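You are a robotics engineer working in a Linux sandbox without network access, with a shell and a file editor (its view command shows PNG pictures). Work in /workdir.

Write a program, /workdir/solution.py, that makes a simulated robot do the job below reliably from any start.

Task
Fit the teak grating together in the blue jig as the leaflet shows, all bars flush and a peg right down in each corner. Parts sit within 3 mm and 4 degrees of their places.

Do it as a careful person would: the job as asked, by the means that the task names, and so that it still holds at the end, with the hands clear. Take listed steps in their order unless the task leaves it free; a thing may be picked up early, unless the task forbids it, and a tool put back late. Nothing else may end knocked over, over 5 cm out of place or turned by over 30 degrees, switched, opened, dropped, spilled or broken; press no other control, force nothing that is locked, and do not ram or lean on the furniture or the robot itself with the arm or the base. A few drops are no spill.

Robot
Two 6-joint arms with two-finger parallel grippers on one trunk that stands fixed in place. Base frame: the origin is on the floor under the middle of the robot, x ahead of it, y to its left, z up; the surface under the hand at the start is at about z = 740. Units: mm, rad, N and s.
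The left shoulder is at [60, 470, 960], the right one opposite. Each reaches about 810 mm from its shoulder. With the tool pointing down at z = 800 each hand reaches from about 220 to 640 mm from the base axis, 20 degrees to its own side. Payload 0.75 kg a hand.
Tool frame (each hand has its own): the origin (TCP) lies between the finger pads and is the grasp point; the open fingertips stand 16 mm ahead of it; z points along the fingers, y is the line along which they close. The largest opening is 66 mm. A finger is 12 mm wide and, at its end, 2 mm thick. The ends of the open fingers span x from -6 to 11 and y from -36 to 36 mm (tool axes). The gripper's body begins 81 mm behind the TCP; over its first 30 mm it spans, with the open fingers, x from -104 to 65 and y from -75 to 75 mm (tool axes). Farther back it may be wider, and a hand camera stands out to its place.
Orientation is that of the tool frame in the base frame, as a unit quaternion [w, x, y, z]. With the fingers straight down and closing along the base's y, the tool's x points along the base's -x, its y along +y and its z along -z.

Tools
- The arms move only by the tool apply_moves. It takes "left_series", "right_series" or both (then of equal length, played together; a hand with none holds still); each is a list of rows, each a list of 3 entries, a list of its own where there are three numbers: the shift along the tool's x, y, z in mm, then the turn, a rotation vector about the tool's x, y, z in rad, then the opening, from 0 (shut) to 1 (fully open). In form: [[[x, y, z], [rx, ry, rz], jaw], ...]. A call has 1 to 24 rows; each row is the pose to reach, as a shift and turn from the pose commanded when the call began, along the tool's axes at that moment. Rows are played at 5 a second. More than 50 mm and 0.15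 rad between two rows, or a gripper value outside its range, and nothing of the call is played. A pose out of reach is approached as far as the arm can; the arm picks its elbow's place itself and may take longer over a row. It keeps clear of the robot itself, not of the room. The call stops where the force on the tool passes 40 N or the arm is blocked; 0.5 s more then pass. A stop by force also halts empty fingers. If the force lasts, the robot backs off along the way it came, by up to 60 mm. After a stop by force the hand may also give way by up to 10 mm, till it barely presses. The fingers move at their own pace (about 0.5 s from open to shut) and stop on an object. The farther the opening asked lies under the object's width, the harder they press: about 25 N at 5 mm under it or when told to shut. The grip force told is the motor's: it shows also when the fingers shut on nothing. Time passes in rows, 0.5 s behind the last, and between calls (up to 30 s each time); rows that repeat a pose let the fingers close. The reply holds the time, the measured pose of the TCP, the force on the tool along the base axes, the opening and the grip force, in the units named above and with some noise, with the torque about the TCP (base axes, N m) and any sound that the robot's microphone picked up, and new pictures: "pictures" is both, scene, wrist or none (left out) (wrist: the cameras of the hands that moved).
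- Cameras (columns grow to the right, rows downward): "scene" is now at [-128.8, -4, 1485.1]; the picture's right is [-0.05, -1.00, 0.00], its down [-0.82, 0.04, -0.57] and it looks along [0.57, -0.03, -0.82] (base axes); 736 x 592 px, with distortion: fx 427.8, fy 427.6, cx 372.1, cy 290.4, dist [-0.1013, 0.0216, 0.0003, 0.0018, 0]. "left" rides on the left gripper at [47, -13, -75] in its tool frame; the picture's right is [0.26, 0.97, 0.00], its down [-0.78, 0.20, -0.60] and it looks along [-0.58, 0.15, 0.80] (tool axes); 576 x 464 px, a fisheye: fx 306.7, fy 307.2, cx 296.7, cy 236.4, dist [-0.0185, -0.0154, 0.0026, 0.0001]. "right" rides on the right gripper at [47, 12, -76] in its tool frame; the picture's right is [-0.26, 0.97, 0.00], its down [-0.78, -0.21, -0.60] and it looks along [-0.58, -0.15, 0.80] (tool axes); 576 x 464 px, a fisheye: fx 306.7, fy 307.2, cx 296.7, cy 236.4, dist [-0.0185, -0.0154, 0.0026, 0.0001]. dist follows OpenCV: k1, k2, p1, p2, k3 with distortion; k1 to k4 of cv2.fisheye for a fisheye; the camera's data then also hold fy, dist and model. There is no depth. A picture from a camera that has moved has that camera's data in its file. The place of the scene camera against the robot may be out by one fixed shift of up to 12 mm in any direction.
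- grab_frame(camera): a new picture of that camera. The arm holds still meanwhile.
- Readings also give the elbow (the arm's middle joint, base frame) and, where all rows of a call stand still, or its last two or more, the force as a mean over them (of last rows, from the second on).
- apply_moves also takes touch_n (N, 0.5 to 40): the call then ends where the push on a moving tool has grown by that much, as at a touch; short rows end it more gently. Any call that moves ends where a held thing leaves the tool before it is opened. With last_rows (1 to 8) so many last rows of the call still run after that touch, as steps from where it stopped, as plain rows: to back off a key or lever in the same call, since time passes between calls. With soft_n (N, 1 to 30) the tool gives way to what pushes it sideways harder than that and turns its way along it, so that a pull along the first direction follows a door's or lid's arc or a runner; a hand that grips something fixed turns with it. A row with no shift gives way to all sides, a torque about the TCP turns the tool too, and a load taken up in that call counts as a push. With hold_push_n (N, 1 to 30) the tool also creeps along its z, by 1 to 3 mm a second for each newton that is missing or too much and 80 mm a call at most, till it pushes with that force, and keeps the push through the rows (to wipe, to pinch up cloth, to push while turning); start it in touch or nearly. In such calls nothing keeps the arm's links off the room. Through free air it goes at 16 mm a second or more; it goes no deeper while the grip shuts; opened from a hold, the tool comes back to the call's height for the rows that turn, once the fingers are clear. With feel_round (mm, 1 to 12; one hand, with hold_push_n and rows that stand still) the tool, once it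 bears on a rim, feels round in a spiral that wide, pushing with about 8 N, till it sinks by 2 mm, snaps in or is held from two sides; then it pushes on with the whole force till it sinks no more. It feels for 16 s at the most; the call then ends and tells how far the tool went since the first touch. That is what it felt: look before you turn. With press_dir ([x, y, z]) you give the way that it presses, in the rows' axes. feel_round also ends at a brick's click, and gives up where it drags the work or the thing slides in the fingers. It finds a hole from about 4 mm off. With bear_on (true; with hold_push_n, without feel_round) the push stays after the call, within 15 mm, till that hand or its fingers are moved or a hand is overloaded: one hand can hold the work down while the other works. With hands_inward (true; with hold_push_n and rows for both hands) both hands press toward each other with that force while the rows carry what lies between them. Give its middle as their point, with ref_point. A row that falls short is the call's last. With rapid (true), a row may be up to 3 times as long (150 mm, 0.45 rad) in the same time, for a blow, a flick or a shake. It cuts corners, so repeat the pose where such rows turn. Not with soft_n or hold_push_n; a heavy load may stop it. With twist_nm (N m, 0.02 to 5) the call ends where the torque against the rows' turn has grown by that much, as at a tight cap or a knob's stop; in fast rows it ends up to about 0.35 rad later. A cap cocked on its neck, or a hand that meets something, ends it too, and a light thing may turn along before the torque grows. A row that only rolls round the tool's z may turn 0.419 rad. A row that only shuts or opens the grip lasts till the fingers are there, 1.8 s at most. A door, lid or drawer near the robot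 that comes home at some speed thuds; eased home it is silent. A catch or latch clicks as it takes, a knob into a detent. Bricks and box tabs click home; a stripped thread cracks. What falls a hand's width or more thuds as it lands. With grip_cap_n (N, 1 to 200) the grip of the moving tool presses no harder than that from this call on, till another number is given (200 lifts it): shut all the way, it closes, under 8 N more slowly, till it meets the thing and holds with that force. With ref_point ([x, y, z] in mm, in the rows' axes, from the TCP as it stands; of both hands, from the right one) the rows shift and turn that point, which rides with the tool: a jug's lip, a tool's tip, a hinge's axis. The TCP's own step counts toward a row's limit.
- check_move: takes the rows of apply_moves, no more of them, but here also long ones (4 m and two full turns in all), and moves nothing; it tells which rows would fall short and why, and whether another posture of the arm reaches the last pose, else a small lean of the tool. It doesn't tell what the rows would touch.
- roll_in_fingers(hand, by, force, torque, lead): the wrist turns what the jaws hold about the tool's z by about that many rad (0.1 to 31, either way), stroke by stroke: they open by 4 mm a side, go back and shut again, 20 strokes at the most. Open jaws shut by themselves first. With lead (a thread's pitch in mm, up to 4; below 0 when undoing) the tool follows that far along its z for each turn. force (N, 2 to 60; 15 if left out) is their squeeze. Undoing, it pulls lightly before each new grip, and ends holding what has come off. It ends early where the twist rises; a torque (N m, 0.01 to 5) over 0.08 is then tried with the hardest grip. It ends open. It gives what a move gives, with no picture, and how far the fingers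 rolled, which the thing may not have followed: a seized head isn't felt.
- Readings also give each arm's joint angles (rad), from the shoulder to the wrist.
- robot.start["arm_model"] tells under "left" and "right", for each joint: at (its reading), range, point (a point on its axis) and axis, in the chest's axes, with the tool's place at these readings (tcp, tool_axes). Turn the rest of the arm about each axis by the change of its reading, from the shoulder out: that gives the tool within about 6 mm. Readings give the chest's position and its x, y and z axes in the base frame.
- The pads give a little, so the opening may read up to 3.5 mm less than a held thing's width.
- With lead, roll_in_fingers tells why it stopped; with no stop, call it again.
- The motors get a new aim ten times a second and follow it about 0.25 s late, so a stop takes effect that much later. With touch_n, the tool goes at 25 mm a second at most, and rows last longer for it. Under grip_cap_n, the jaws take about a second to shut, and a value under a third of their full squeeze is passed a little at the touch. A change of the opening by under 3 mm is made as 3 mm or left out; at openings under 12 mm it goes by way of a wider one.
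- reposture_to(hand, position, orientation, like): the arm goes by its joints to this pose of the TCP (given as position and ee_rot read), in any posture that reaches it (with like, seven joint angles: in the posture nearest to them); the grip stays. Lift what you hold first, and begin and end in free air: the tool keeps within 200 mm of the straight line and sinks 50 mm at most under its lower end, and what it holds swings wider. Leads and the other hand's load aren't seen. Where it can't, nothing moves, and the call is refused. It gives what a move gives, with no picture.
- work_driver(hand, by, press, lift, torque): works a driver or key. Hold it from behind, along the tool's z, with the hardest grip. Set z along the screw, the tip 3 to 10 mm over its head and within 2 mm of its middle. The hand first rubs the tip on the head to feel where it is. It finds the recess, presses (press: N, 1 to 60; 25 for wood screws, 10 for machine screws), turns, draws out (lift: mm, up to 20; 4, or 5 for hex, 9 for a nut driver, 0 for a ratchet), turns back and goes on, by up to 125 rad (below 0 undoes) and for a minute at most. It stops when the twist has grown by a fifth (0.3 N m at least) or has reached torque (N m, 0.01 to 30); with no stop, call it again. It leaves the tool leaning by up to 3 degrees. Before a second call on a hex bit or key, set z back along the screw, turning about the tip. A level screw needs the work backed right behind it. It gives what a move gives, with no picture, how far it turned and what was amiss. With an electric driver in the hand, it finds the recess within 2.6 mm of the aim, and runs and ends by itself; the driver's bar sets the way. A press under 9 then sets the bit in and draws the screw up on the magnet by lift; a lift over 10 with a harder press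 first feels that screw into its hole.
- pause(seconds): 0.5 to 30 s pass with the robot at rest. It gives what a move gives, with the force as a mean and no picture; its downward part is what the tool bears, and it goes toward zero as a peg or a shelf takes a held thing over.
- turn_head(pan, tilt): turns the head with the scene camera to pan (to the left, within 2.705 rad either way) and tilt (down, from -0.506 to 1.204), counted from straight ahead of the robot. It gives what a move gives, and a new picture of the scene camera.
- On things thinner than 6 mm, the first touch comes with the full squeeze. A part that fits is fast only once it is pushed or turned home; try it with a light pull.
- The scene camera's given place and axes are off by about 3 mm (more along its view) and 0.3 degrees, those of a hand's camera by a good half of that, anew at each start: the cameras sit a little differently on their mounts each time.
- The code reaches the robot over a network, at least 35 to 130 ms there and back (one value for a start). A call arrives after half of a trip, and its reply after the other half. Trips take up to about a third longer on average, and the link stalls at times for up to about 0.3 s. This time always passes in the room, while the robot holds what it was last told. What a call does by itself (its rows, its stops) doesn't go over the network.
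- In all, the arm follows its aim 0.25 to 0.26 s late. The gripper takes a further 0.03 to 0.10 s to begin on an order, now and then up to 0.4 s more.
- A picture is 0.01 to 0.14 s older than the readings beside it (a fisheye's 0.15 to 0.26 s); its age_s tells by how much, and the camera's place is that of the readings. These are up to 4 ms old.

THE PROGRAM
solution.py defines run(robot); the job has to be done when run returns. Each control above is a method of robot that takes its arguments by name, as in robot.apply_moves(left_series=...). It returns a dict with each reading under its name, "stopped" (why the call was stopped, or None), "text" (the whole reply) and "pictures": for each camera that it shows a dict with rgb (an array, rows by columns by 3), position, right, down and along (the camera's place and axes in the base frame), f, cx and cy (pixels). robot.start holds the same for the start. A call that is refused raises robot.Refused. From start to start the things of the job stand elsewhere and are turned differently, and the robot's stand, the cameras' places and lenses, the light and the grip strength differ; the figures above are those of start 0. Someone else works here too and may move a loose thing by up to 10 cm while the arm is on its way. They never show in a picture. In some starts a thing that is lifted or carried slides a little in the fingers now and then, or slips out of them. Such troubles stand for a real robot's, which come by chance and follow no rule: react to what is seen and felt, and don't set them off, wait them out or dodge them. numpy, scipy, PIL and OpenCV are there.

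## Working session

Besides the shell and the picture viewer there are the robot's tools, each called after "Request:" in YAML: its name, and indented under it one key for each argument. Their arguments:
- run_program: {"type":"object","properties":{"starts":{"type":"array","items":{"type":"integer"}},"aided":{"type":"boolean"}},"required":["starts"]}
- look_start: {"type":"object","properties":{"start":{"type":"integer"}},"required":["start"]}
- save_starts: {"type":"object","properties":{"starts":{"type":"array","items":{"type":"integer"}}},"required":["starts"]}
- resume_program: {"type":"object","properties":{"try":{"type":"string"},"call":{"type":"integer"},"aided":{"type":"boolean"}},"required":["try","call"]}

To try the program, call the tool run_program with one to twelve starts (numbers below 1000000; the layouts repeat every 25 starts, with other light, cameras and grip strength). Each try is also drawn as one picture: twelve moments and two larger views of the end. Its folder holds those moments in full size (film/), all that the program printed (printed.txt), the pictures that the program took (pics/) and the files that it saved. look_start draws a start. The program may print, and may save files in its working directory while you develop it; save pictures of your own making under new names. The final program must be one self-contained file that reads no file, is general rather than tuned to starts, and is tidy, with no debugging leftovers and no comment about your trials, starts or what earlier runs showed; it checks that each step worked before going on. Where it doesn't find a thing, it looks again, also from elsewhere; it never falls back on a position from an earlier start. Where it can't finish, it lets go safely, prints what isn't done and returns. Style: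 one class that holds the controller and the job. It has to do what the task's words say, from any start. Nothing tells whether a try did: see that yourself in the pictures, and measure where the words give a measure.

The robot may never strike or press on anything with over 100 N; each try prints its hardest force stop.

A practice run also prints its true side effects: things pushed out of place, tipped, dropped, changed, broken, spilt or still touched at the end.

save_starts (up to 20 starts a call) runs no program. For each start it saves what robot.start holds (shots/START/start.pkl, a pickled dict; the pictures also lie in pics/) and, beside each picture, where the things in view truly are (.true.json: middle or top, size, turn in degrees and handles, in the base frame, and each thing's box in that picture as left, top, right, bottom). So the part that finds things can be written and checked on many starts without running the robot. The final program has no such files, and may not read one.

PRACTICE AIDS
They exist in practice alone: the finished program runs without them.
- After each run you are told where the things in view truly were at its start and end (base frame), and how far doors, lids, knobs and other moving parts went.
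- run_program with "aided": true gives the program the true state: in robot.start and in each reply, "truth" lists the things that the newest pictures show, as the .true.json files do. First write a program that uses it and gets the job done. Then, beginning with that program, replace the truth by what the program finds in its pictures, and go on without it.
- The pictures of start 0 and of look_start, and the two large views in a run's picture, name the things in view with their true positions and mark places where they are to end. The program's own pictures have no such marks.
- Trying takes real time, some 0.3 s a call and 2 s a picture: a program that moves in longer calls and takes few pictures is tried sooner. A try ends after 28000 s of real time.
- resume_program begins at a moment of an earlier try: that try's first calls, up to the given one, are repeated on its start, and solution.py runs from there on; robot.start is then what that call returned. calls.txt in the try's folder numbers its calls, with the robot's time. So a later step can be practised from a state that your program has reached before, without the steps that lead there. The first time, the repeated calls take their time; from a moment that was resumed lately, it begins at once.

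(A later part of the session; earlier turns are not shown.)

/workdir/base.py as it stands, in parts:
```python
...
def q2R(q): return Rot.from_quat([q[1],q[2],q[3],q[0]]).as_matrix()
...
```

Request:
run_program:
  starts: [0]
  aided: true

```text
start 0: the program ran to its end; ended at 48 s after 20 calls; force stops 0; side effects: none; picture: runs/003_start0/film.png
truly, at the start (base frame, mm): long frame rail middle [544.0, 458.0, 750.0], turned 178.0 degrees; long bearer middle [620.0, 349.0, 750.0], turned 20.0 degrees; long bearer middle [367.0, 254.0, 750.0], turned 80.0 degrees; long frame rail middle [566.0, 219.0, 750.0], turned 5.0 degrees; short frame rail middle [406.0, -381.0, 750.0], turned -91.0 degrees; cross slat middle [330.0, -278.0, 750.0], turned -89.0 degrees; cross slat middle [462.0, -420.0, 750.0], turned -93.0 degrees; cross slat middle [514.0, -415.0, 750.0], turned -90.0 degrees; cross slat middle [752.0, -430.0, 750.0], turned -46.0 degrees; short frame rail middle [573.0, -386.0, 750.0], turned -85.0 degrees; oak peg middle [348.0, 15.0, 755.0], turned -90.0 degrees; oak peg middle [381.0, -53.0, 755.0], turned -30.0 degrees; oak peg middle [326.0, -124.0, 755.0], turned 51.0 degrees; oak peg middle [486.0, -279.0, 755.0], turned 47.0 degrees
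truly, at the end (base frame, mm): long frame rail middle [544.0, 458.0, 750.0], turned 178.0 degrees; long bearer middle [620.0, 349.0, 750.0], turned 20.0 degrees; long bearer middle [367.0, 254.0, 750.0], turned 80.0 degrees; long frame rail middle [566.0, 219.0, 750.0], turned 5.0 degrees; short frame rail middle [406.0, -381.0, 750.0], turned -91.0 degrees; cross slat middle [330.0, -278.0, 750.0], turned -89.0 degrees; cross slat middle [462.0, -420.0, 750.0], turned -93.0 degrees; cross slat middle [514.0, -415.0, 750.0], turned -90.0 degrees; cross slat middle [752.0, -430.0, 750.0], turned -46.0 degrees; short frame rail middle [573.0, -386.0, 750.0], turned -85.0 degrees; oak peg middle [348.0, 15.0, 755.0], turned -90.0 degrees; oak peg middle [381.0, -53.0, 755.0], turned -30.0 degrees; oak peg middle [326.0, -124.0, 755.0], turned 51.0 degrees; oak peg middle [486.0, -279.0, 755.0], turned 47.0 degrees
ot_top_z': [740.0, 770.0]}, {'name': 'oak peg', 'centre': [381.0, -53.0, 755.0], 'size': [10.0, 10.0, 30.0], 'yaw': -30.0, 'tilt': 0, 'foot_top_z': [740.0, 770.0]}, {'name': 'oak peg', 'centre': [326.0, -124.0, 755.0], 'size': [10.0, 10.0, 30.0], 'yaw': 51.0, 'tilt': 0, 'foot_top_z': [740.0, 770.0]}, {'name': 'oak peg', 'centre': [486.0, -279.0, 755.0], 'size': [10.0, 10.0, 30.0], 'yaw': 47.0, 'tilt': 0, 'foot_top_z': [740.0, 770.0]}]
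 right cmd [ 560.   40. 1000.] err [-35.3 -70.6   7.5] [-0.41  4.23 -2.99] F [-5.7, -5.5, -0.9] w 65.9 None t 11.0
 right cmd [ 620.  -60. 1000.] err [-39.  -70.9 -15.9] [-1.57  5.81 -2.85] F [13.7, 10.4, 2.3] w 65.9 None t 12.5
 right cmd [ 680. -120.  980.] err [-44.7 -75.4   0.8] [-0.27  4.37 -2.7 ] F [-17.0, -8.0, -4.4] w 65.9 None t 13.9
 right cmd [680. -20. 980.] err [ -42.2 -135.    -2.3] [-0.3   4.37 -2.6 ] F [-2.5, -2.3, 0.7] w 65.9 None t 15.1
 right cmd [ 670. -120.  900.] err [ -55.9 -133.8  -19. ] [-1.02  6.04 -2.82] F [14.3, 5.9, -0.7] w 65.9 None t 16.9
 right cmd [670. -20. 900.] err [ -51.4 -135.2    0.6] [-0.28  4.26 -2.6 ] F [-14.1, -8.8, -1.5] w 65.9 None t 18.5
 right cmd [500. -60. 950.] err [ -46.9 -126.6   -2.2] [-0.87  4.96 -2.29] F [15.1, 9.8, 0.9] w 65.9 None t 20.9
 right cmd [500. -60. 880.] err [ -54.5 -128.2    3.2] [-0.7   4.96 -2.67] F [11.0, 5.5, 0.2] w 65.9 None t 22.3
 right cmd [ 500. -150.  830.] err [ -65.6 -125.2    2.4] [-0.68  5.29 -2.47] F [11.0, 5.3, -2.0] w 65.9 None t 23.8
 right cmd [500.  30. 830.] err [ -52.6 -129.6   13.7] [-0.09  3.55 -2.29] F [-13.9, -12.3, -0.4] w 65.9 None t 25.8
 right cmd [500. -60. 850.] err [ -57.7 -127.     1.4] [-1.41  5.25 -2.68] F [10.8, 8.7, -2.2] w 65.9 None t 29.0
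 right cmd [ 480. -380.  830.] err [ -71.4 -125.6   10.3] [ 0.57  5.16 -2.06] F [8.6, -0.4, -1.6] w 65.9 None t 32.1
 right cmd [ 400. -380.  810.] err [ -72.2 -118.7   16.9] [ 0.46  4.93 -2.41] F [8.3, 1.3, -2.9] w 65.9 None t 33.5
park right cmd [ 300. -480. 1050.] err [ -57.9 -118.    18.8] [ 1.26  4.58 -2.41] F [0.6, 0.7, -5.8] w 65.9 None t 36.3
 left cmd [560. 220. 900.] err [-20.9  20.6  11.9] [-0.79 -1.47  0.14] F [-11.4, 5.3, -0.8] w 65.9 None t 39.5
 left cmd [480. 220. 820.] err [-20.9  21.6  -2.9] [ 0.23  0.11 -0.23] F [12.2, -5.5, -3.4] w 65.9 None t 41.3
 left cmd [540. 220. 820.] err [-21.2  18.2  14.4] [-0.61 -1.44  0.3 ] F [-12.5, 5.9, 0.2] w 65.9 None t 44.5
 left cmd [370. 250. 820.] err [-19.2  21.2   1.4] [ 0.11 -0.46  0.11] F [7.6, -5.0, -4.6] w 65.9 None t 47.7
```

```bash
cd /workdir/runs/003_start0; ls . pics; cut -c1-400 printed.txt | head -70; cat calls.txt | cut -c1-250; python3 -c "
import pickle
L=pickle.load(open('log.pkl','rb'))
for t,o,c in L: print([l for l in o['text'].split('\n') if not l.startswith(('left_','right_','chest','head','time'))])
"
```

```text
.:
calls.txt
film
film.png
log.pkl
pics
printed.txt
solution.py

pics:
000_left.json
000_left.png
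000_right.json
000_right.png
000_scene.json
000_scene.png
002_scene.json
002_scene.png
003_right.json
003_right.png
004_right.json
004_right.png
006_right.json
006_right.png
007_right.json
007_right.png
008_right.json
008_right.png
009_right.json
009_right.png
011_right.json
011_right.png
012_right.json
012_right.png
013_right.json
013_right.png
015_right.json
015_right.png
016_right.json
016_right.png
018_right.json
018_right.png
019_right.json
019_right.png
022_left.json
022_left.png
023_left.json
023_left.png
025_left.json
025_left.png
026_left.json
026_left.png
dict_keys(['stopped', 'text', 'time_s', 'left_position', 'left_ee_rot', 'left_force', 'left_ft_torque', 'left_width', 'left_gripper_force', 'left_joint angles', 'left_elbow', 'right_position', 'right_ee_rot', 'right_force', 'right_ft_torque', 'right_width', 'right_gripper_force', 'right_joint angles', 'right_elbow', 'chest position', 'chest axes', 'head pan, tilt', 'truth', 'pictures', 'arm_model'
[{'name': 'long frame rail', 'centre': [544.0, 458.0, 750.0], 'size': [292.0, 30.0, 20.0], 'yaw': 178.0, 'tilt': 0, 'foot_top_z': [740.0, 760.0]}, {'name': 'long bearer', 'centre': [620.0, 349.0, 750.0], 'size': [292.0, 18.0, 20.0], 'yaw': 20.0, 'tilt': 0, 'foot_top_z': [740.0, 760.0]}, {'name': 'long bearer', 'centre': [367.0, 254.0, 750.0], 'size': [292.0, 18.0, 20.0], 'yaw': 80.0, 'tilt': 0, 'f
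park left cmd [ 300.  480. 1050.] err [ 1.8 -2.3 -0.6] [-0.92  0.46  0.11] F [6.9, -0.5, 3.7] w 65.9 None t 3.6
time_s: 3.6
left_position: [301.8, 477.7, 1049.4]
left_ee_rot: [-0.004, -0.001, 1.0, -0.008]
left_force: [6.9, -0.5, 3.7]
left_ft_torque: [0.03, 0.03, 0.04]
left_width: 65.9
left_gripper_force: 0.1
left_joint angles: [-0.045, -0.38, 0.0, 1.99, 0.016, 1.543, -0.044]
left_elbow: [3.9, 468.0, 1261.2]
right_position: [324.2, -141.7, 1042.4]
right_ee_rot: [-0.004, -0.001, 1.0, -0.005]
right_force: [-0.9, -0.5, -1.2]
right_ft_torque: [0.05, -0.09, -0.01]
right_width: 65.9
right_gripper_force: 0.1
right_joint angles: [0.892, 0.222, 0.0, 1.342, 0.002, 1.592, 0.89]
right_elbow: [138.1, -374.2, 1240.1]
left joints allow a turn about the tool's z of: [2.967, -2.967]
chest position: [0.0, -0.2, 960.0]
chest axes: [[1.0, 0.0, 0.0], [0.0, 1.0, 0.0], [0.0, 0.0, 1.0]]
head pan, tilt: [-0.051, 0.969]
park right cmd [ 300. -480. 1050.] err [ 1.3  1.5 -2.8] [ 0.8   0.46 -0.23] F [7.1, 0.5, 2.3] w 65.9 None t 6.8
time_s: 6.8
left_position: [301.3, 477.8, 1049.0]
left_ee_rot: [-0.005, -0.001, 1.0, -0.008]
left_force: [5.7, -0.4, 2.8]
left_ft_torque: [0.06, 0.0, 0.02]
left_width: 65.9
left_gripper_force: 0.1
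left_joint angles: [-0.045, -0.38, 0.0, 1.991, 0.016, 1.543, -0.045]
left_elbow: [4.0, 466.9, 1261.0]
right_position: [301.3, -478.5, 1047.2]
right_ee_rot: [-0.004, 0.002, 1.0, 0.007]
right_force: [7.1, 0.5, 2.3]
right_ft_torque: [-0.09, -0.29, -0.08]
right_width: 65.9
right_gripper_force: 0.0
right_joint angles: [-0.045, -0.382, 0.0, 1.998, 0.012, 1.536, -0.044]
right_elbow: [3.9, -467.0, 1261.1]
right joints allow a turn about the tool's z of: [2.967, -2.967]
chest position: [0.0, -0.2, 960.0]
chest axes: [[1.0, 0.0, 0.0], [0.0, 1.0, 0.0], [0.0, 0.0, 1.0]]
head pan, tilt: [-0.051, 0.969]
dict_keys(['stopped', 'text', 'time_s', 'left_position', 'left_ee_rot', 'left_force', 'left_ft_torque', 'left_width', 'left_gripper_force', 'left_joint angles', 'left_elbow', 'right_position', 'right_ee_rot', 'right_force', 'right_ft_torque', 'right_width', 'right_gripper_force', 'right_joint angles', 'right_elbow', "right joints allow a turn about the tool's z of", 'chest position', 'chest axes',
[{'name': 'long frame rail', 'centre': [544.0, 458.0, 750.0], 'size': [292.0, 30.0, 20.0], 'yaw': 178.0, 'tilt': 0, 'foot_top_z': [740.0, 760.0]}, {'name': 'long bearer', 'centre': [620.0, 349.0, 750.0], 'size': [292.0, 18.0, 20.0], 'yaw': 20.0, 'tilt': 0, 'foot_top_z': [740.0, 760.0]}, {'name': 'long bearer', 'centre': [367.0, 254.0, 750.0], 'size': [292.0, 18.0, 20.0], 'yaw': 80.0, 'tilt': 0, 'f
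 right cmd [ 560.   40. 1000.] err [-35.3 -70.6   7.5] [-0.41  4.23 -2.99] F [-5.7, -5.5, -0.9] w 65.9 None t 11.0
 right cmd [ 620.  -60. 1000.] err [-39.  -70.9 -15.9] [-1.57  5.81 -2.85] F [13.7, 10.4, 2.3] w 65.9 None t 12.5
 right cmd [ 680. -120.  980.] err [-44.7 -75.4   0.8] [-0.27  4.37 -2.7 ] F [-17.0, -8.0, -4.4] w 65.9 None t 13.9
 right cmd [680. -20. 980.] err [ -42.2 -135.    -2.3] [-0.3   4.37 -2.6 ] F [-2.5, -2.3, 0.7] w 65.9 None t 15.1
 right cmd [ 670. -120.  900.] err [ -55.9 -133.8  -19. ] [-1.02  6.04 -2.82] F [14.3, 5.9, -0.7] w 65.9 None t 16.9
 right cmd [670. -20. 900.] err [ -51.4 -135.2    0.6] [-0.28  4.26 -2.6 ] F [-14.1, -8.8, -1.5] w 65.9 None t 18.5
 right cmd [500. -60. 950.] err [ -46.9 -126.6   -2.2] [-0.87  4.96 -2.29] F [15.1, 9.8, 0.9] w 65.9 None t 20.9
 right cmd [500. -60. 880.] err [ -54.5 -128.2    3.2] [-0.7   4.96 -2.67] F [11.0, 5.5, 0.2] w 65.9 None t 22.3
 right cmd [ 500. -150.  830.] err [ -65.6 -125.2    2.4] [-0.68  5.29 -2.47] F [11.0, 5.3, -2.0] w 65.9 None t 23.8
 right cmd [500.  30. 830.] err [ -52.6 -129.6   13.7] [-0.09  3.55 -2.29] F [-13.9, -12.3, -0.4] w 65.9 None t 25.8
 right cmd [500. -60. 850.] err [ -57.7 -127.     1.4] [-1.41  5.25 -2.68] F [10.8, 8.7, -2.2] w 65.9 None t 29.0
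 right cmd [ 480. -380.  830.] err [ -71.4 -125.6   10.3] [ 0.57  5.16 -2.06] F [8.6, -0.4, -1.6] w 65.9 None t 32.1
 right cmd [ 400. -380.  810.] err [ -72.2 -118.7   16.9] [ 0.46  4.93 -2.41] F [8.3, 1.3, -2.9] w 65.9 None t 33.5
park right cmd [ 300. -480. 1050.] err [ -57.9 -118.    18.8] [ 1.26  4.58 -2.41] F [0.6, 0.7, -5.8] w 65.9 None t 36.3
 left cmd [560. 220. 900.] err [-20.9  20.6  11.9] [-0.79 -1.47  0.14] F [-11.4, 5.3, -0.8] w 65.9 None t 39.5
 left cmd [480. 220. 820.] err [-20.9  21.6  -2.9] [ 0.23  0.11 -0.23] F [12.2, -5.5, -3.4] w 65.9 None t 41.3
 left cmd [540. 220. 820.] err [-21.2  18.2  14.4] [-0.61 -1.44  0.3 ] F [-12.5, 5.9, 0.2] w 65.9 None t 44.5
 left cmd [370. 250. 820.] err [-19.2  21.2   1.4] [ 0.11 -0.46  0.11] F [7.6, -5.0, -4.6] w 65.9 None t 47.7
1 3.6 s apply_moves
2 6.8 s apply_moves
3 11.0 s apply_moves
4 12.5 s apply_moves
5 13.9 s apply_moves
6 15.1 s apply_moves
7 16.9 s apply_moves
8 18.5 s apply_moves
9 20.9 s apply_moves
10 22.3 s apply_moves
11 23.8 s apply_moves
12 25.8 s apply_moves
13 29.0 s apply_moves
14 32.1 s apply_moves
15 33.5 s apply_moves
16 36.3 s apply_moves
17 39.5 s apply_moves
18 41.3 s apply_moves
19 44.5 s apply_moves
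20 47.7 s apply_moves
["left joints allow a turn about the tool's z of: [2.967, -2.967]"]
["right joints allow a turn about the tool's z of: [2.967, -2.967]"]
['right hand out of reach, approached as far as the arm can: row 18 (row 18: the arm is stretched; short by 21.0 mm and 0.017 rad)', "right joints allow a turn about the tool's z of: [2.443, -3.491]"]
["right joints allow a turn about the tool's z of: [2.618, -3.316]"]
["right joints allow a turn about the tool's z of: [2.793, -3.142]"]
['right hand out of reach, approached as far as the arm can: row 2 (row 2: joint 3 at its end (1 is at the shoulder); short by 10.0 mm and 0.0 rad)', "right joints allow a turn about the tool's z of: [2.793, -3.142]"]
["right joints allow a turn about the tool's z of: [2.967, -3.142]"]
["right joints allow a turn about the tool's z of: [2.793, -3.316]"]
["right joints allow a turn about the tool's z of: [2.443, -3.665]"]
["right joints allow a turn about the tool's z of: [2.443, -3.491]"]
["right joints allow a turn about the tool's z of: [2.618, -3.491]"]
["right joints allow a turn about the tool's z of: [2.269, -3.665]"]
["right joints allow a turn about the tool's z of: [3.665, -2.269]"]
["right joints allow a turn about the tool's z of: [3.142, -2.967]"]
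["right joints allow a turn about the tool's z of: [3.142, -2.967]"]
["right joints allow a turn about the tool's z of: [3.491, -2.443]"]
['left hand out of reach, approached as far as the arm can: row 13 (row 13: the arm is stretched; short by 4.0 mm and 0.0 rad)', "left joints allow a turn about the tool's z of: [3.491, -2.618]"]
["left joints allow a turn about the tool's z of: [3.491, -2.443]"]
["left joints allow a turn about the tool's z of: [2.094, -3.84]"]
["left joints allow a turn about the tool's z of: [3.665, -2.443]"]
```

```bash
cd /workdir; cat > mont.py <<'EOF'
import sys,cv2,numpy as np
def mont(files,out,cols=2,scale=1.0,rot=False):
    ims=[]
    for f in files:
        im=cv2.imread(f) if isinstance(f,str) else f
        if rot: im=cv2.rotate(im,cv2.ROTATE_180)
        im=cv2.resize(im,None,fx=scale,fy=scale,interpolation=cv2.INTER_CUBIC)
        if isinstance(f,str): cv2.putText(im,f.split('/')[-1],(5,18),0,0.55,(0,255,255),1)
        ims.append(im)
    h=max(i.shape[0] for i in ims); w=max(i.shape[1] for i in ims)
    ims=[cv2.copyMakeBorder(i,0,h-i.shape[0],0,w-i.shape[1],0) for i in ims]
    while len(ims)%cols: ims.append(np.zeros_like(ims[0]))
    cv2.imwrite(out,np.vstack([np.hstack(ims[i:i+cols]) for i in range(0,len(ims),cols)]))
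if __name__=='__main__':
    mont(sys.argv[5:],sys.argv[1],int(sys.argv[2]),float(sys.argv[3]),int(sys.argv[4]))
EOF
P=runs/003_start0/pics; python3 mont.py v/a.png 2 1.4 1 $P/004_right.png $P/006_right.png $P/008_right.png $P/009_right.png; python3 mont.py v/b.png 2 1.4 1 $P/011_right.png $P/012_right.png $P/015_right.png $P/016_right.png;  python3 mont.py v/c.png 2 1.4 1 $P/018_right.png $P/023_left.png $P/025_left.png $P/026_left.png; python3 mont.py v/d.png 1 2 0 $P/002_scene.png
```

```text
(no output)
```

View /workdir/v/a.png

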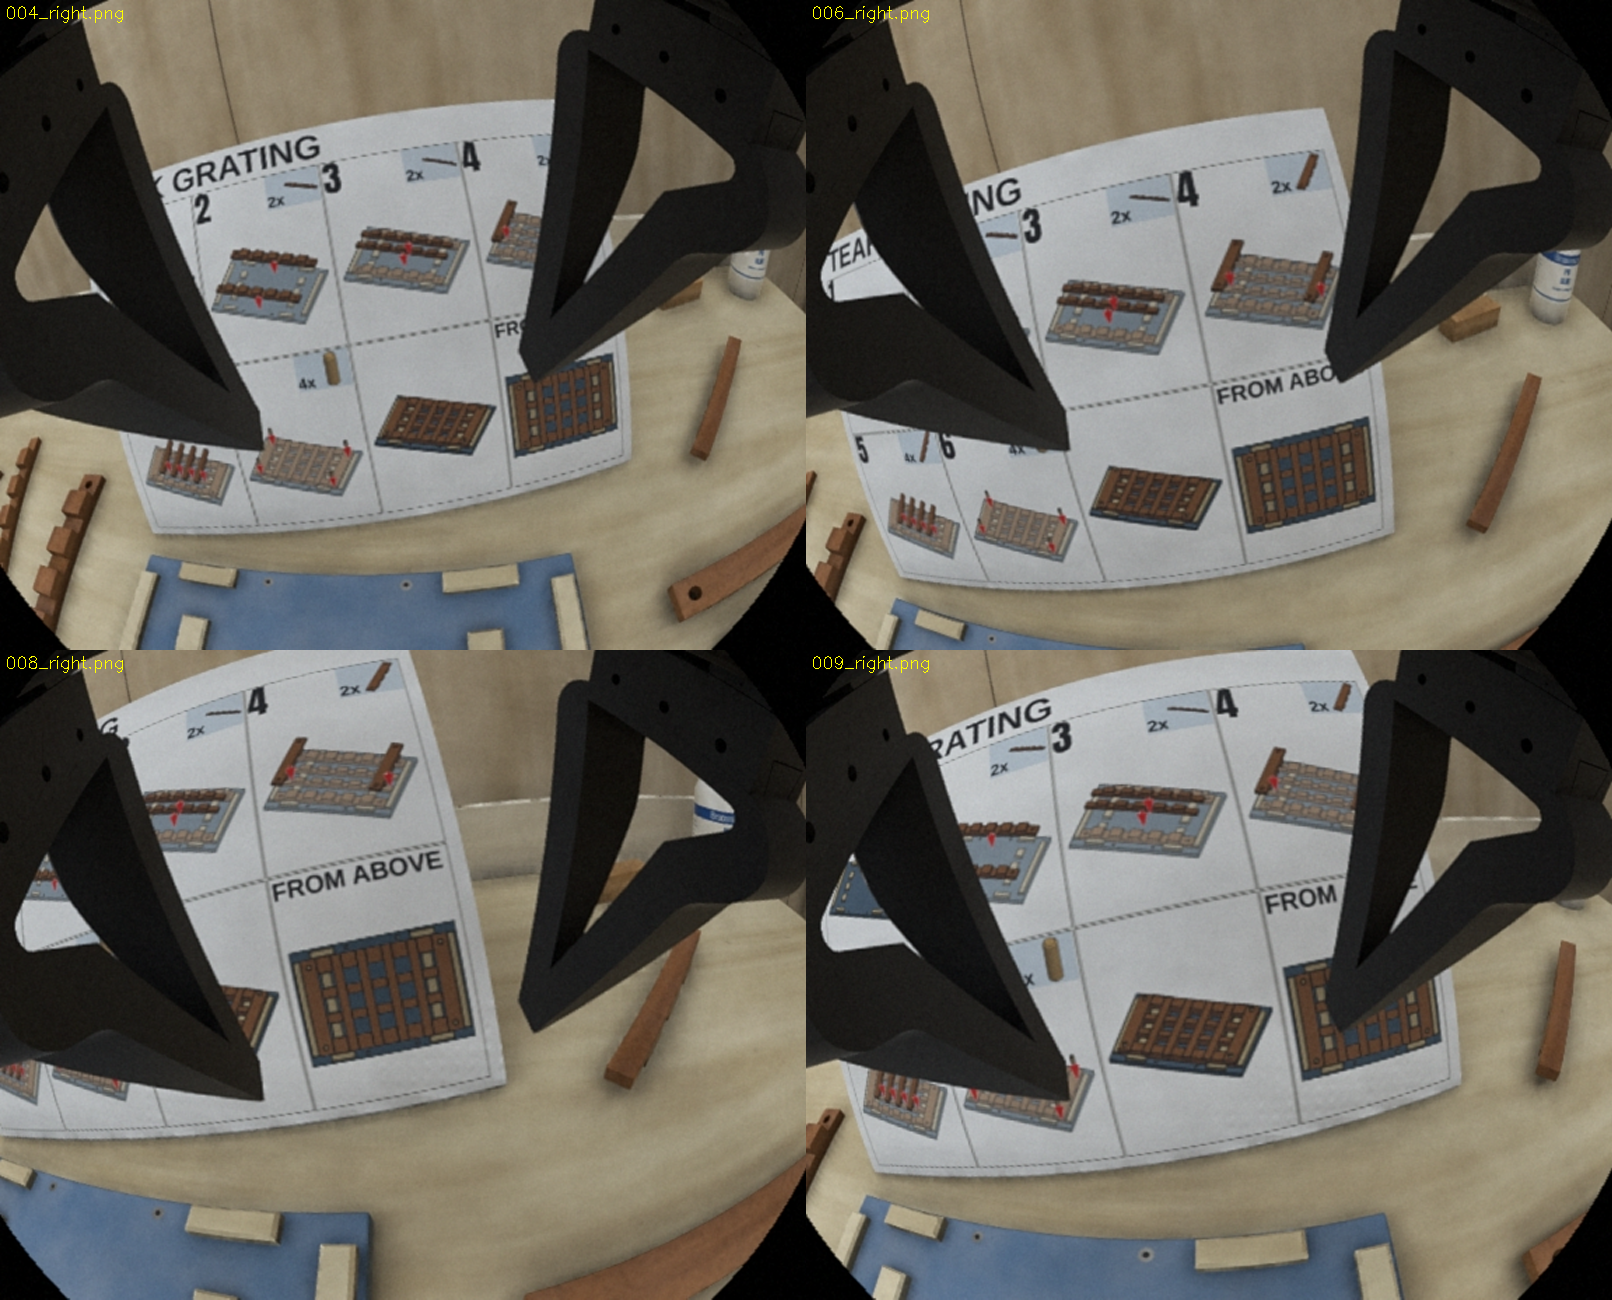

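View /workdir/v/b.png

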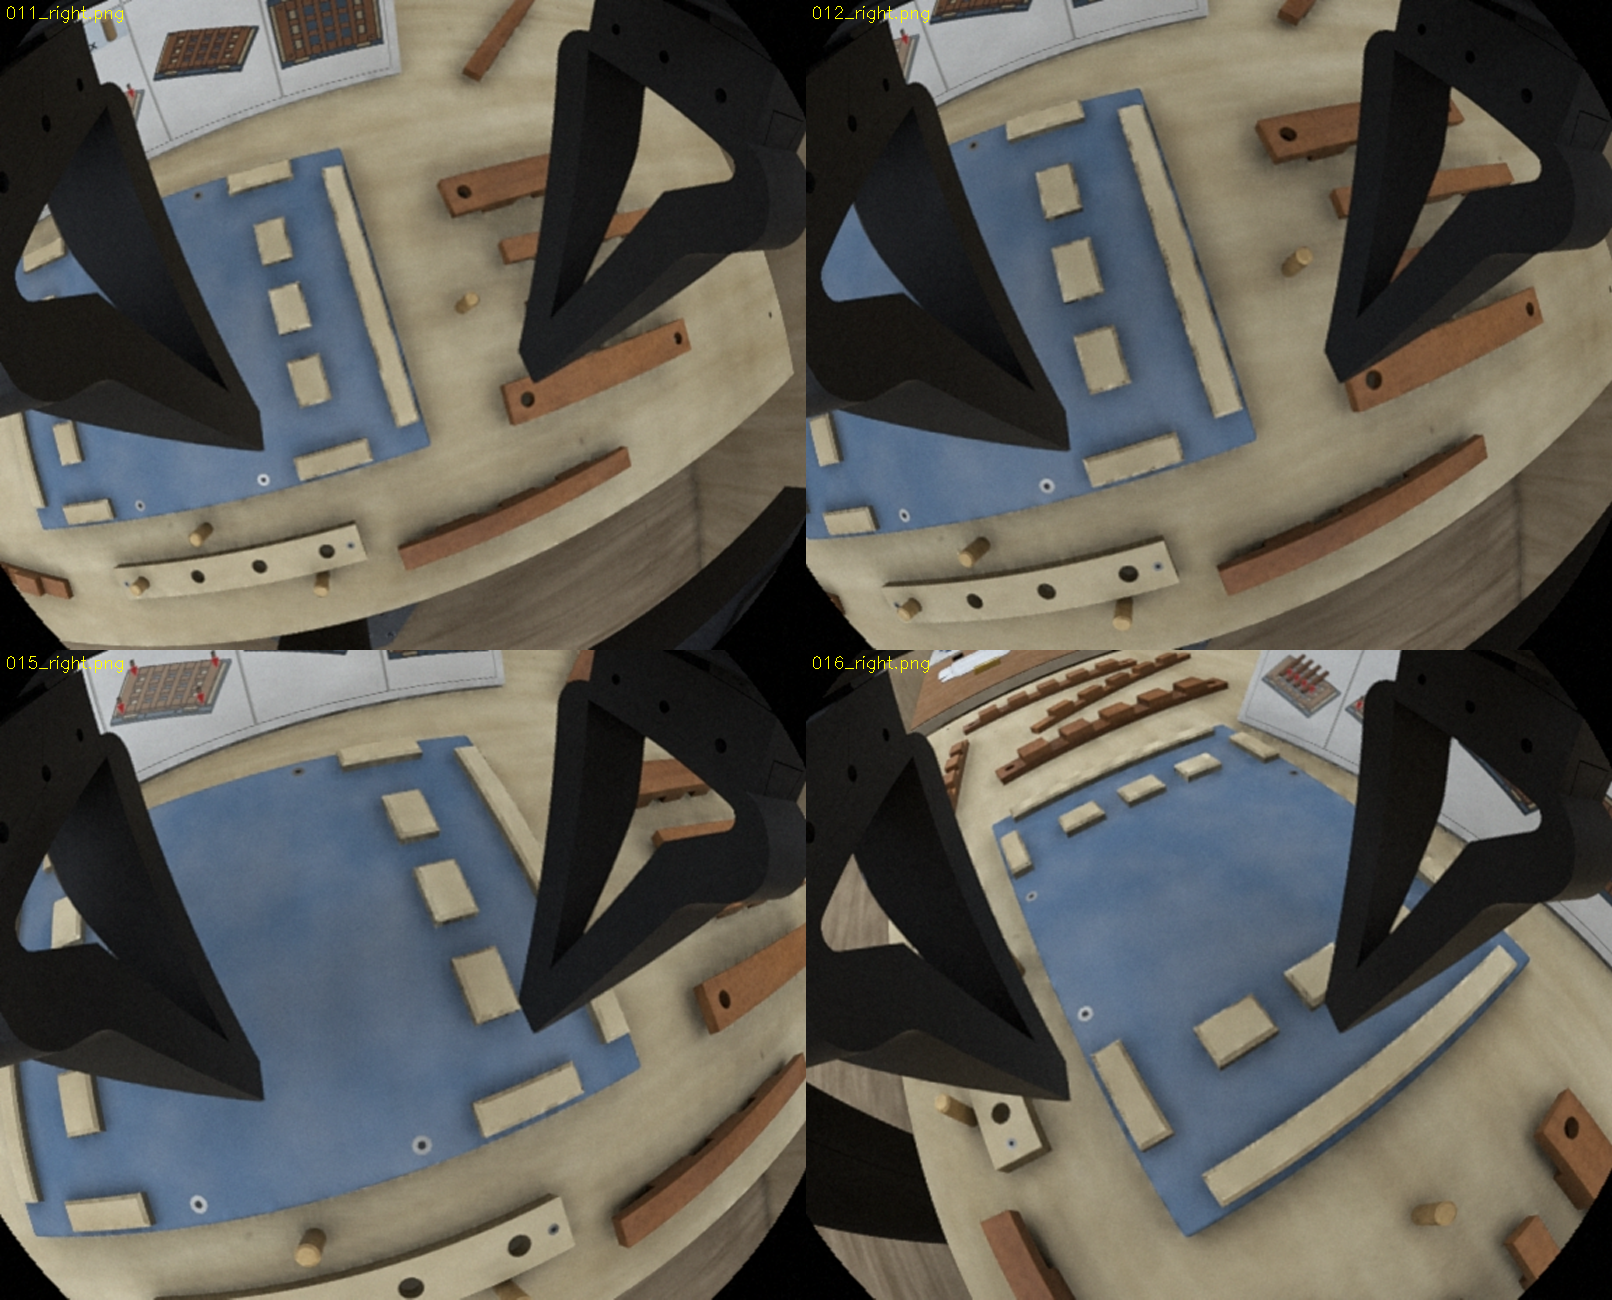

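View /workdir/v/c.png

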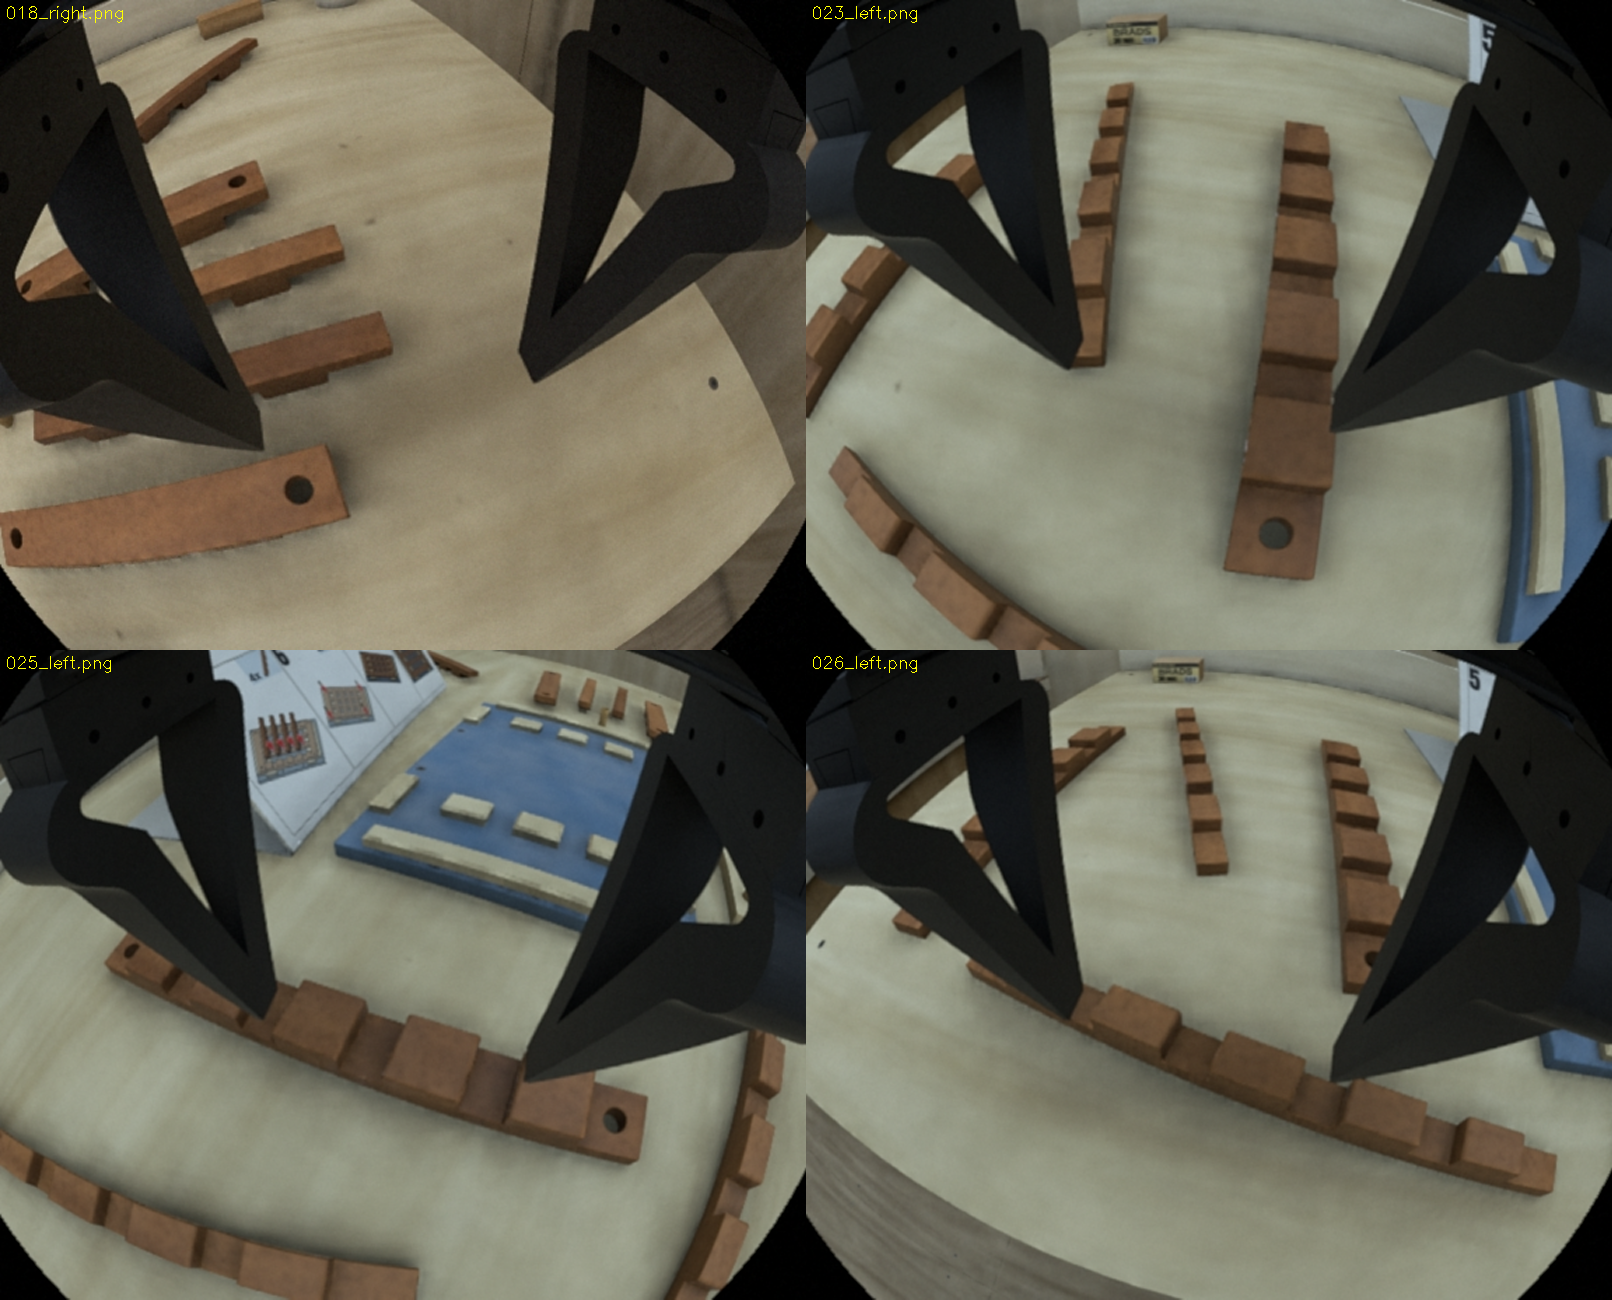

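```bash
cd /workdir
cat > t1.py <<'EOF'
from base import *
S=pickle.load(open('shots/0/start.pkl','rb'))
L=pickle.load(open('runs/003_start0/log.pkl','rb'))
def fk(m,q):
    R=np.array(m['tool_axes']).T; p=np.array(m['tcp'])
    for i in range(6,-1,-1):
        if i==2: continue
        a=np.array(m['axis'][i]); a/=np.linalg.norm(a); c=np.array(m['point'][i])
        Q=Rot.from_rotvec(a*(q[i]-m['at'][i])).as_matrix()
        p=c+Q@(p-c); R=Q@R
    return p+np.array(S['chest position']),R
for t,o,c in L:
    for h in o['pictures'] or ['right']:
        if h=='scene': continue
        q=o[h+'_joint angles']; p,R=fk(S['arm_model'][h],q)
        s=''
        if h in o['pictures']:
            P=o['pictures'][h]; Rc=np.array([P['right'],P['down'],P['along']]).T
            s=(R.T@(P['position']-np.array(o[h+'_position']))).round(2),(Rot.from_matrix(R.T@Rc).as_rotvec()).round(4)
        print(h,q,(p-o[h+'_position']).round(1),np.degrees(Rot.from_matrix(R@q2R(o[h+'_ee_rot']).T).as_rotvec()).round(2),s,o['chest position'])
for h in('left','right'):
    m=S['arm_model'][h]; print(fk(m,np.zeros(7)))
for s in range(12):
    S=pickle.load(open(f'shots/{s}/start.pkl','rb'))
    print(S['chest position'],S['head pan, tilt'],[ (c,P['f'],P['cx'],P['cy'],P['rgb'].shape) for c,P in S['pictures'].items()],S['pictures']['scene']['position'],fk(S['arm_model']['left'],np.zeros(7))[0].round(1))
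    o=S
    for h in('left','right'):
        R=q2R(o[h+'_ee_rot']);P=o['pictures'][h]; Rc=np.array([P['right'],P['down'],P['along']]).T
        print('    ',(R.T@(P['position']-np.array(o[h+'_position']))).round(2),(Rot.from_matrix(R.T@Rc).as_rotvec()).round(4),P['dist'])
EOF
python3 t1.py
```

```text
right [0.892, 0.222, 0.0, 1.342, 0.002, 1.592, 0.89] [ 0.  -0.3 -0.6] [-0.    0.11 -0.04]  [0.0, -0.2, 960.0]
right [0.82, 0.956, 0.0, 0.264, -0.206, 1.518, 0.496] [ 0.5 -0.8  0.2] [ 0.07 -0.01 -0.02] (array([ 47.53,  12.65, -74.84]), array([-0.4485, -0.5809,  1.758 ])) [0.0, -0.2, 960.0]
right [0.616, 0.73, 0.0, 0.766, -0.127, 1.248, 0.333] [-0.4 -0.1 -0.5] [-0.    0.08  0.04] (array([ 48.09,  12.95, -75.05]), array([-0.4486, -0.5839,  1.7586])) [0.0, -0.2, 960.0]
right [0.463, 0.775, 0.0, 0.703, -0.058, 1.218, 0.173] [-0.3  0.2 -0.3] [-0.13 -0.03 -0.01] (array([ 47.86,  12.6 , -75.04]), array([-0.4481, -0.5819,  1.7603])) [0.0, -0.2, 960.0]
right [0.524, 1.0, 0.0, 0.281, -0.08, 1.417, 0.218] [-0.5  0.3  0.2] [-0.04 -0.08  0.05] (array([ 48.16,  12.62, -74.84]), array([-0.4473, -0.5826,  1.7592])) [0.0, -0.2, 960.0]
right [0.377, 0.656, 0.0, 1.246, -0.021, 0.822, 0.091] [ 0.1 -0.2  0.3] [ 0.04 -0.01  0.06] (array([ 47.66,  12.66, -75.01]), array([-0.4469, -0.5812,  1.7596])) [0.0, -0.2, 960.0]
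right [0.539, 0.812, 0.0, 0.904, -0.103, 0.984, 0.279] [ 0.3 -0.6 -0.5] [ 0.02 -0.01 -0.08] (array([ 47.95,  12.56, -74.93]), array([-0.4483, -0.5816,  1.7576])) [0.0, -0.2, 960.0]
right [0.536, 0.792, 0.0, 0.778, 0.234, 1.944, 0.621] [-0.1  0.  -0.3] [-0.05  0.04  0.11] (array([ 47.11,  12.74, -74.52]), array([-0.4476, -0.5833,  1.7596])) [0.0, -0.2, 960.0]
right [0.539, 0.785, 0.0, 1.005, 0.227, 1.724, 0.578] [-0.3  0.2  0.5] [ 0.07 -0.05  0.09] (array([ 47.33,  12.65, -74.36]), array([-0.4469, -0.5832,  1.76  ])) [0.0, -0.2, 960.0]
right [0.428, 0.572, 0.0, 1.539, 0.113, 1.276, 0.424] [ 0.5 -0.3  0.6] [ 0.06 -0.08  0.07] (array([ 47.4 ,  12.36, -74.65]), array([-0.4457, -0.5817,  1.7593])) [0.0, -0.2, 960.0]
right [0.705, 0.923, 0.0, 0.833, 0.157, 1.564, 0.728] [-0.1 -0.1  0.4] [-0.05 -0.01  0.09] (array([ 47.42,  12.8 , -74.62]), array([-0.4473, -0.5823,  1.7598])) [0.0, -0.2, 960.0]
right [0.621, 0.604, 0.0, 1.388, 0.037, 1.237, -0.744] [ 0.5 -0.6  0.2] [ 0.06 -0.05  0.06] (array([ 47.  ,  12.9 , -74.92]), array([-0.4482, -0.5804,  1.76  ])) [0.0, -0.2, 960.0]
right [-0.103, 0.276, 0.0, 1.995, 0.003, 0.963, -0.07] [-0.3 -0.  -0.1] [0.02 0.07 0.02] (array([ 47.48,  12.74, -74.77]), array([-0.4487, -0.5831,  1.7577])) [0.0, -0.2, 960.0]
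right [-0.108, 0.103, 0.0, 2.325, 0.002, 0.801, -0.068] [-0.2 -0.2 -0.3] [ 0.06  0.01 -0.01] (array([ 47.56,  12.73, -74.48]), array([-0.4485, -0.5823,  1.7588])) [0.0, -0.2, 960.0]
right [-0.592, -0.398, 0.0, 1.943, -0.024, 1.677, -0.553] [-0.  -0.2 -0.5] [ 0.09 -0.01  0.04]  [0.0, -0.2, 960.0]
left [0.396, 1.082, 0.0, 0.311, 0.152, 2.04, 0.445] [-0.2 -0.3  0. ] [0.06 0.03 0.04] (array([ 46.82, -12.64, -75.26]), array([-0.5427, -0.4195,  1.2643])) [0.0, -0.2, 960.0]
left [0.52, 0.562, 0.0, 1.592, 0.0, 0.991, 0.517] [ 0.1 -0.4 -0. ] [-0.13  0.02  0.1 ] (array([ 46.64, -12.27, -75.01]), array([-0.5438, -0.4174,  1.2648])) [0.0, -0.2, 960.0]
left [0.468, 0.679, 0.0, 1.311, -0.002, 1.124, -0.923] [ 0.3 -0.1 -0.2] [-0.06 -0.02 -0.  ] (array([ 46.94, -12.01, -74.95]), array([-0.5433, -0.4189,  1.2639])) [0.0, -0.2, 960.0]
left [0.602, 0.274, 0.0, 2.079, -0.007, 0.784, 0.607] [ 0.1 -0.1  0. ] [-0.03  0.04 -0.07] (array([ 46.57, -12.55, -75.06]), array([-0.5429, -0.418 ,  1.2632])) [0.0, -0.2, 960.0]
(array([ 119.56489163,  469.80027127, 1759.79702381]), array([[ 1.00002564e+00,  1.01466328e-03, -6.41058122e-04],
       [-9.48181334e-04,  1.00004641e+00,  3.36855813e-05],
       [ 6.60066049e-04,  5.46149311e-05,  9.99970379e-01]]))
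(array([ 119.51960966, -470.15761768, 1759.60684558]), array([[ 1.00003142e+00, -8.79999968e-04, -6.64695484e-04],
       [ 9.04050038e-04,  9.99951266e-01,  1.93909076e-07],
       [ 6.87281015e-04,  1.69315335e-05,  9.99978434e-01]]))
[0.0, -0.2, 960.0] [-0.051, 0.969] [('scene', 427.8, 372.1, 290.4, (592, 736, 3)), ('right', 306.7, 296.7, 236.4, (464, 576, 3)), ('left', 306.7, 296.7, 236.4, (464, 576, 3))] [-128.8   -4.  1485.1] [ 119.6  469.8 1759.8]
     [ 46.92 -12.54 -74.95] [-0.5421 -0.4178  1.264 ] [-0.0185 -0.0154  0.0026  0.0001]
     [ 47.47  12.45 -74.65] [-0.448  -0.5821  1.7585] [-0.0185 -0.0154  0.0026  0.0001]
[0.0, -0.1, 960.1] [-0.089, 0.833] [('scene', 417.2, 372.1, 290.4, (592, 736, 3)), ('right', 306.7, 296.7, 236.4, (464, 576, 3)), ('left', 306.7, 296.7, 236.4, (464, 576, 3))] [-120.3   -7.7 1496.3] [ 119.5  469.9 1759.9]
     [ 47.05 -12.65 -75.2 ] [-0.5434 -0.4179  1.2652] [-0.0185 -0.0154  0.0026  0.0001]
     [ 47.    13.2  -74.83] [-0.4493 -0.5804  1.7603] [-0.0185 -0.0154  0.0026  0.0001]
[0.1, 0.1, 960.0] [-0.138, 0.935] [('scene', 348.7, 372.1, 290.4, (592, 736, 3)), ('right', 306.7, 296.7, 236.4, (464, 576, 3)), ('left', 306.7, 296.7, 236.4, (464, 576, 3))] [-127.1  -11.  1487.8] [ 119.7  470.1 1759.8]
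     [ 47.22 -12.55 -74.75] [-0.5434 -0.4149  1.2646] [-0.0185 -0.0154  0.0026  0.0001]
     [ 46.65  12.9  -74.63] [-0.4464 -0.579   1.7595] [-0.0185 -0.0154  0.0026  0.0001]
[-0.0, 0.0, 960.2] [0.073, 0.97] [('scene', 362.8, 372.1, 290.4, (592, 736, 3)), ('right', 306.7, 296.7, 236.4, (464, 576, 3)), ('left', 306.7, 296.7, 236.4, (464, 576, 3))] [-129.     5.7 1485. ] [ 119.5  470.  1760. ]
     [ 46.95 -12.1  -74.87] [-0.5431 -0.4187  1.2644] [-0.0185 -0.0154  0.0026  0.0001]
     [ 47.95  12.2  -74.51] [-0.4488 -0.5827  1.7581] [-0.0185 -0.0154  0.0026  0.0001]
[0.0, 0.0, 960.1] [0.045, 0.705] [('scene', 357.9, 372.1, 290.4, (592, 736, 3)), ('right', 306.7, 296.7, 236.4, (464, 576, 3)), ('left', 306.7, 296.7, 236.4, (464, 576, 3))] [-113.3    4.2 1507.9] [ 119.4  470.  1759.8]
     [ 47.37 -12.3  -74.72] [-0.5432 -0.4185  1.2628] [-0.0185 -0.0154  0.0026  0.0001]
     [ 47.38  12.04 -74.95] [-0.4474 -0.5839  1.7588] [-0.0185 -0.0154  0.0026  0.0001]
[-0.1, -0.1, 959.9] [-0.033, 0.895] [('scene', 332.1, 372.1, 290.4, (592, 736, 3)), ('right', 306.7, 296.7, 236.4, (464, 576, 3)), ('left', 306.7, 296.7, 236.4, (464, 576, 3))] [-123.8   -2.7 1491. ] [ 119.4  469.9 1759.6]
     [ 47.48 -12.49 -74.92] [-0.5442 -0.4201  1.2627] [-0.0185 -0.0154  0.0026  0.0001]
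     [ 46.77  12.49 -74.63] [-0.4496 -0.5814  1.7585] [-0.0185 -0.0154  0.0026  0.0001]
[0.2, -0.1, 960.0] [0.028, 0.812] [('scene', 420.2, 372.1, 290.4, (592, 736, 3)), ('right', 306.7, 296.7, 236.4, (464, 576, 3)), ('left', 306.7, 296.7, 236.4, (464, 576, 3))] [-118.7    2.5 1498.2] [ 119.6  470.  1759.8]
     [ 47.   -12.65 -74.9 ] [-0.5428 -0.4174  1.2662] [-0.0185 -0.0154  0.0026  0.0001]
     [ 47.15  13.   -74.78] [-0.4488 -0.5819  1.7605] [-0.0185 -0.0154  0.0026  0.0001]
[-0.1, 0.1, 960.1] [-0.066, 0.876] [('scene', 355.2, 372.1, 290.4, (592, 736, 3)), ('right', 306.7, 296.7, 236.4, (464, 576, 3)), ('left', 306.7, 296.7, 236.4, (464, 576, 3))] [-122.7   -5.6 1492.7] [ 119.2  470.1 1759.8]
     [ 46.9  -12.65 -75.14] [-0.5425 -0.417   1.2652] [-0.0185 -0.0154  0.0026  0.0001]
     [ 47.45  12.9  -74.72] [-0.4451 -0.5818  1.7586] [-0.0185 -0.0154  0.0026  0.0001]
[-0.0, -0.1, 959.9] [-0.023, 0.93] [('scene', 344.7, 372.1, 290.4, (592, 736, 3)), ('right', 306.7, 296.7, 236.4, (464, 576, 3)), ('left', 306.7, 296.7, 236.4, (464, 576, 3))] [-126.1   -1.8 1488.1] [ 119.4  469.9 1759.8]
     [ 47.37 -13.1  -74.63] [-0.5453 -0.4192  1.2649] [-0.0185 -0.0154  0.0026  0.0001]
     [ 46.72  13.25 -74.26] [-0.4479 -0.5831  1.7617] [-0.0185 -0.0154  0.0026  0.0001]
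[0.1, 0.1, 960.0] [0.037, 0.878] [('scene', 359.7, 372.1, 290.4, (592, 736, 3)), ('right', 306.7, 296.7, 236.4, (464, 576, 3)), ('left', 306.7, 296.7, 236.4, (464, 576, 3))] [-122.6    3.  1492.5] [ 119.6  470.1 1759.8]
     [ 47.17 -12.94 -74.76] [-0.5453 -0.4221  1.2623] [-0.0185 -0.0154  0.0026  0.0001]
     [ 46.62  13.44 -74.86] [-0.4474 -0.5848  1.7592] [-0.0185 -0.0154  0.0026  0.0001]
[-0.0, -0.1, 960.2] [-0.208, 0.997] [('scene', 380.9, 372.1, 290.4, (592, 736, 3)), ('right', 306.7, 296.7, 236.4, (464, 576, 3)), ('left', 306.7, 296.7, 236.4, (464, 576, 3))] [-132.3  -15.8 1482.9] [ 119.5  469.9 1760.1]
     [ 46.9  -12.45 -75.11] [-0.5435 -0.4202  1.2639] [-0.0185 -0.0154  0.0026  0.0001]
     [ 47.45  12.09 -74.96] [-0.4491 -0.5826  1.7593] [-0.0185 -0.0154  0.0026  0.0001]
[-0.1, -0.0, 959.9] [0.113, 0.897] [('scene', 329.9, 372.1, 290.4, (592, 736, 3)), ('right', 306.7, 296.7, 236.4, (464, 576, 3)), ('left', 306.7, 296.7, 236.4, (464, 576, 3))] [-124.3    9.5 1491. ] [ 119.4  470.  1759.6]
     [ 46.88 -12.64 -75.06] [-0.5439 -0.4187  1.2626] [-0.0185 -0.0154  0.0026  0.0001]
     [ 47.55  12.5  -74.82] [-0.4445 -0.5832  1.7572] [-0.0185 -0.0154  0.0026  0.0001]
```

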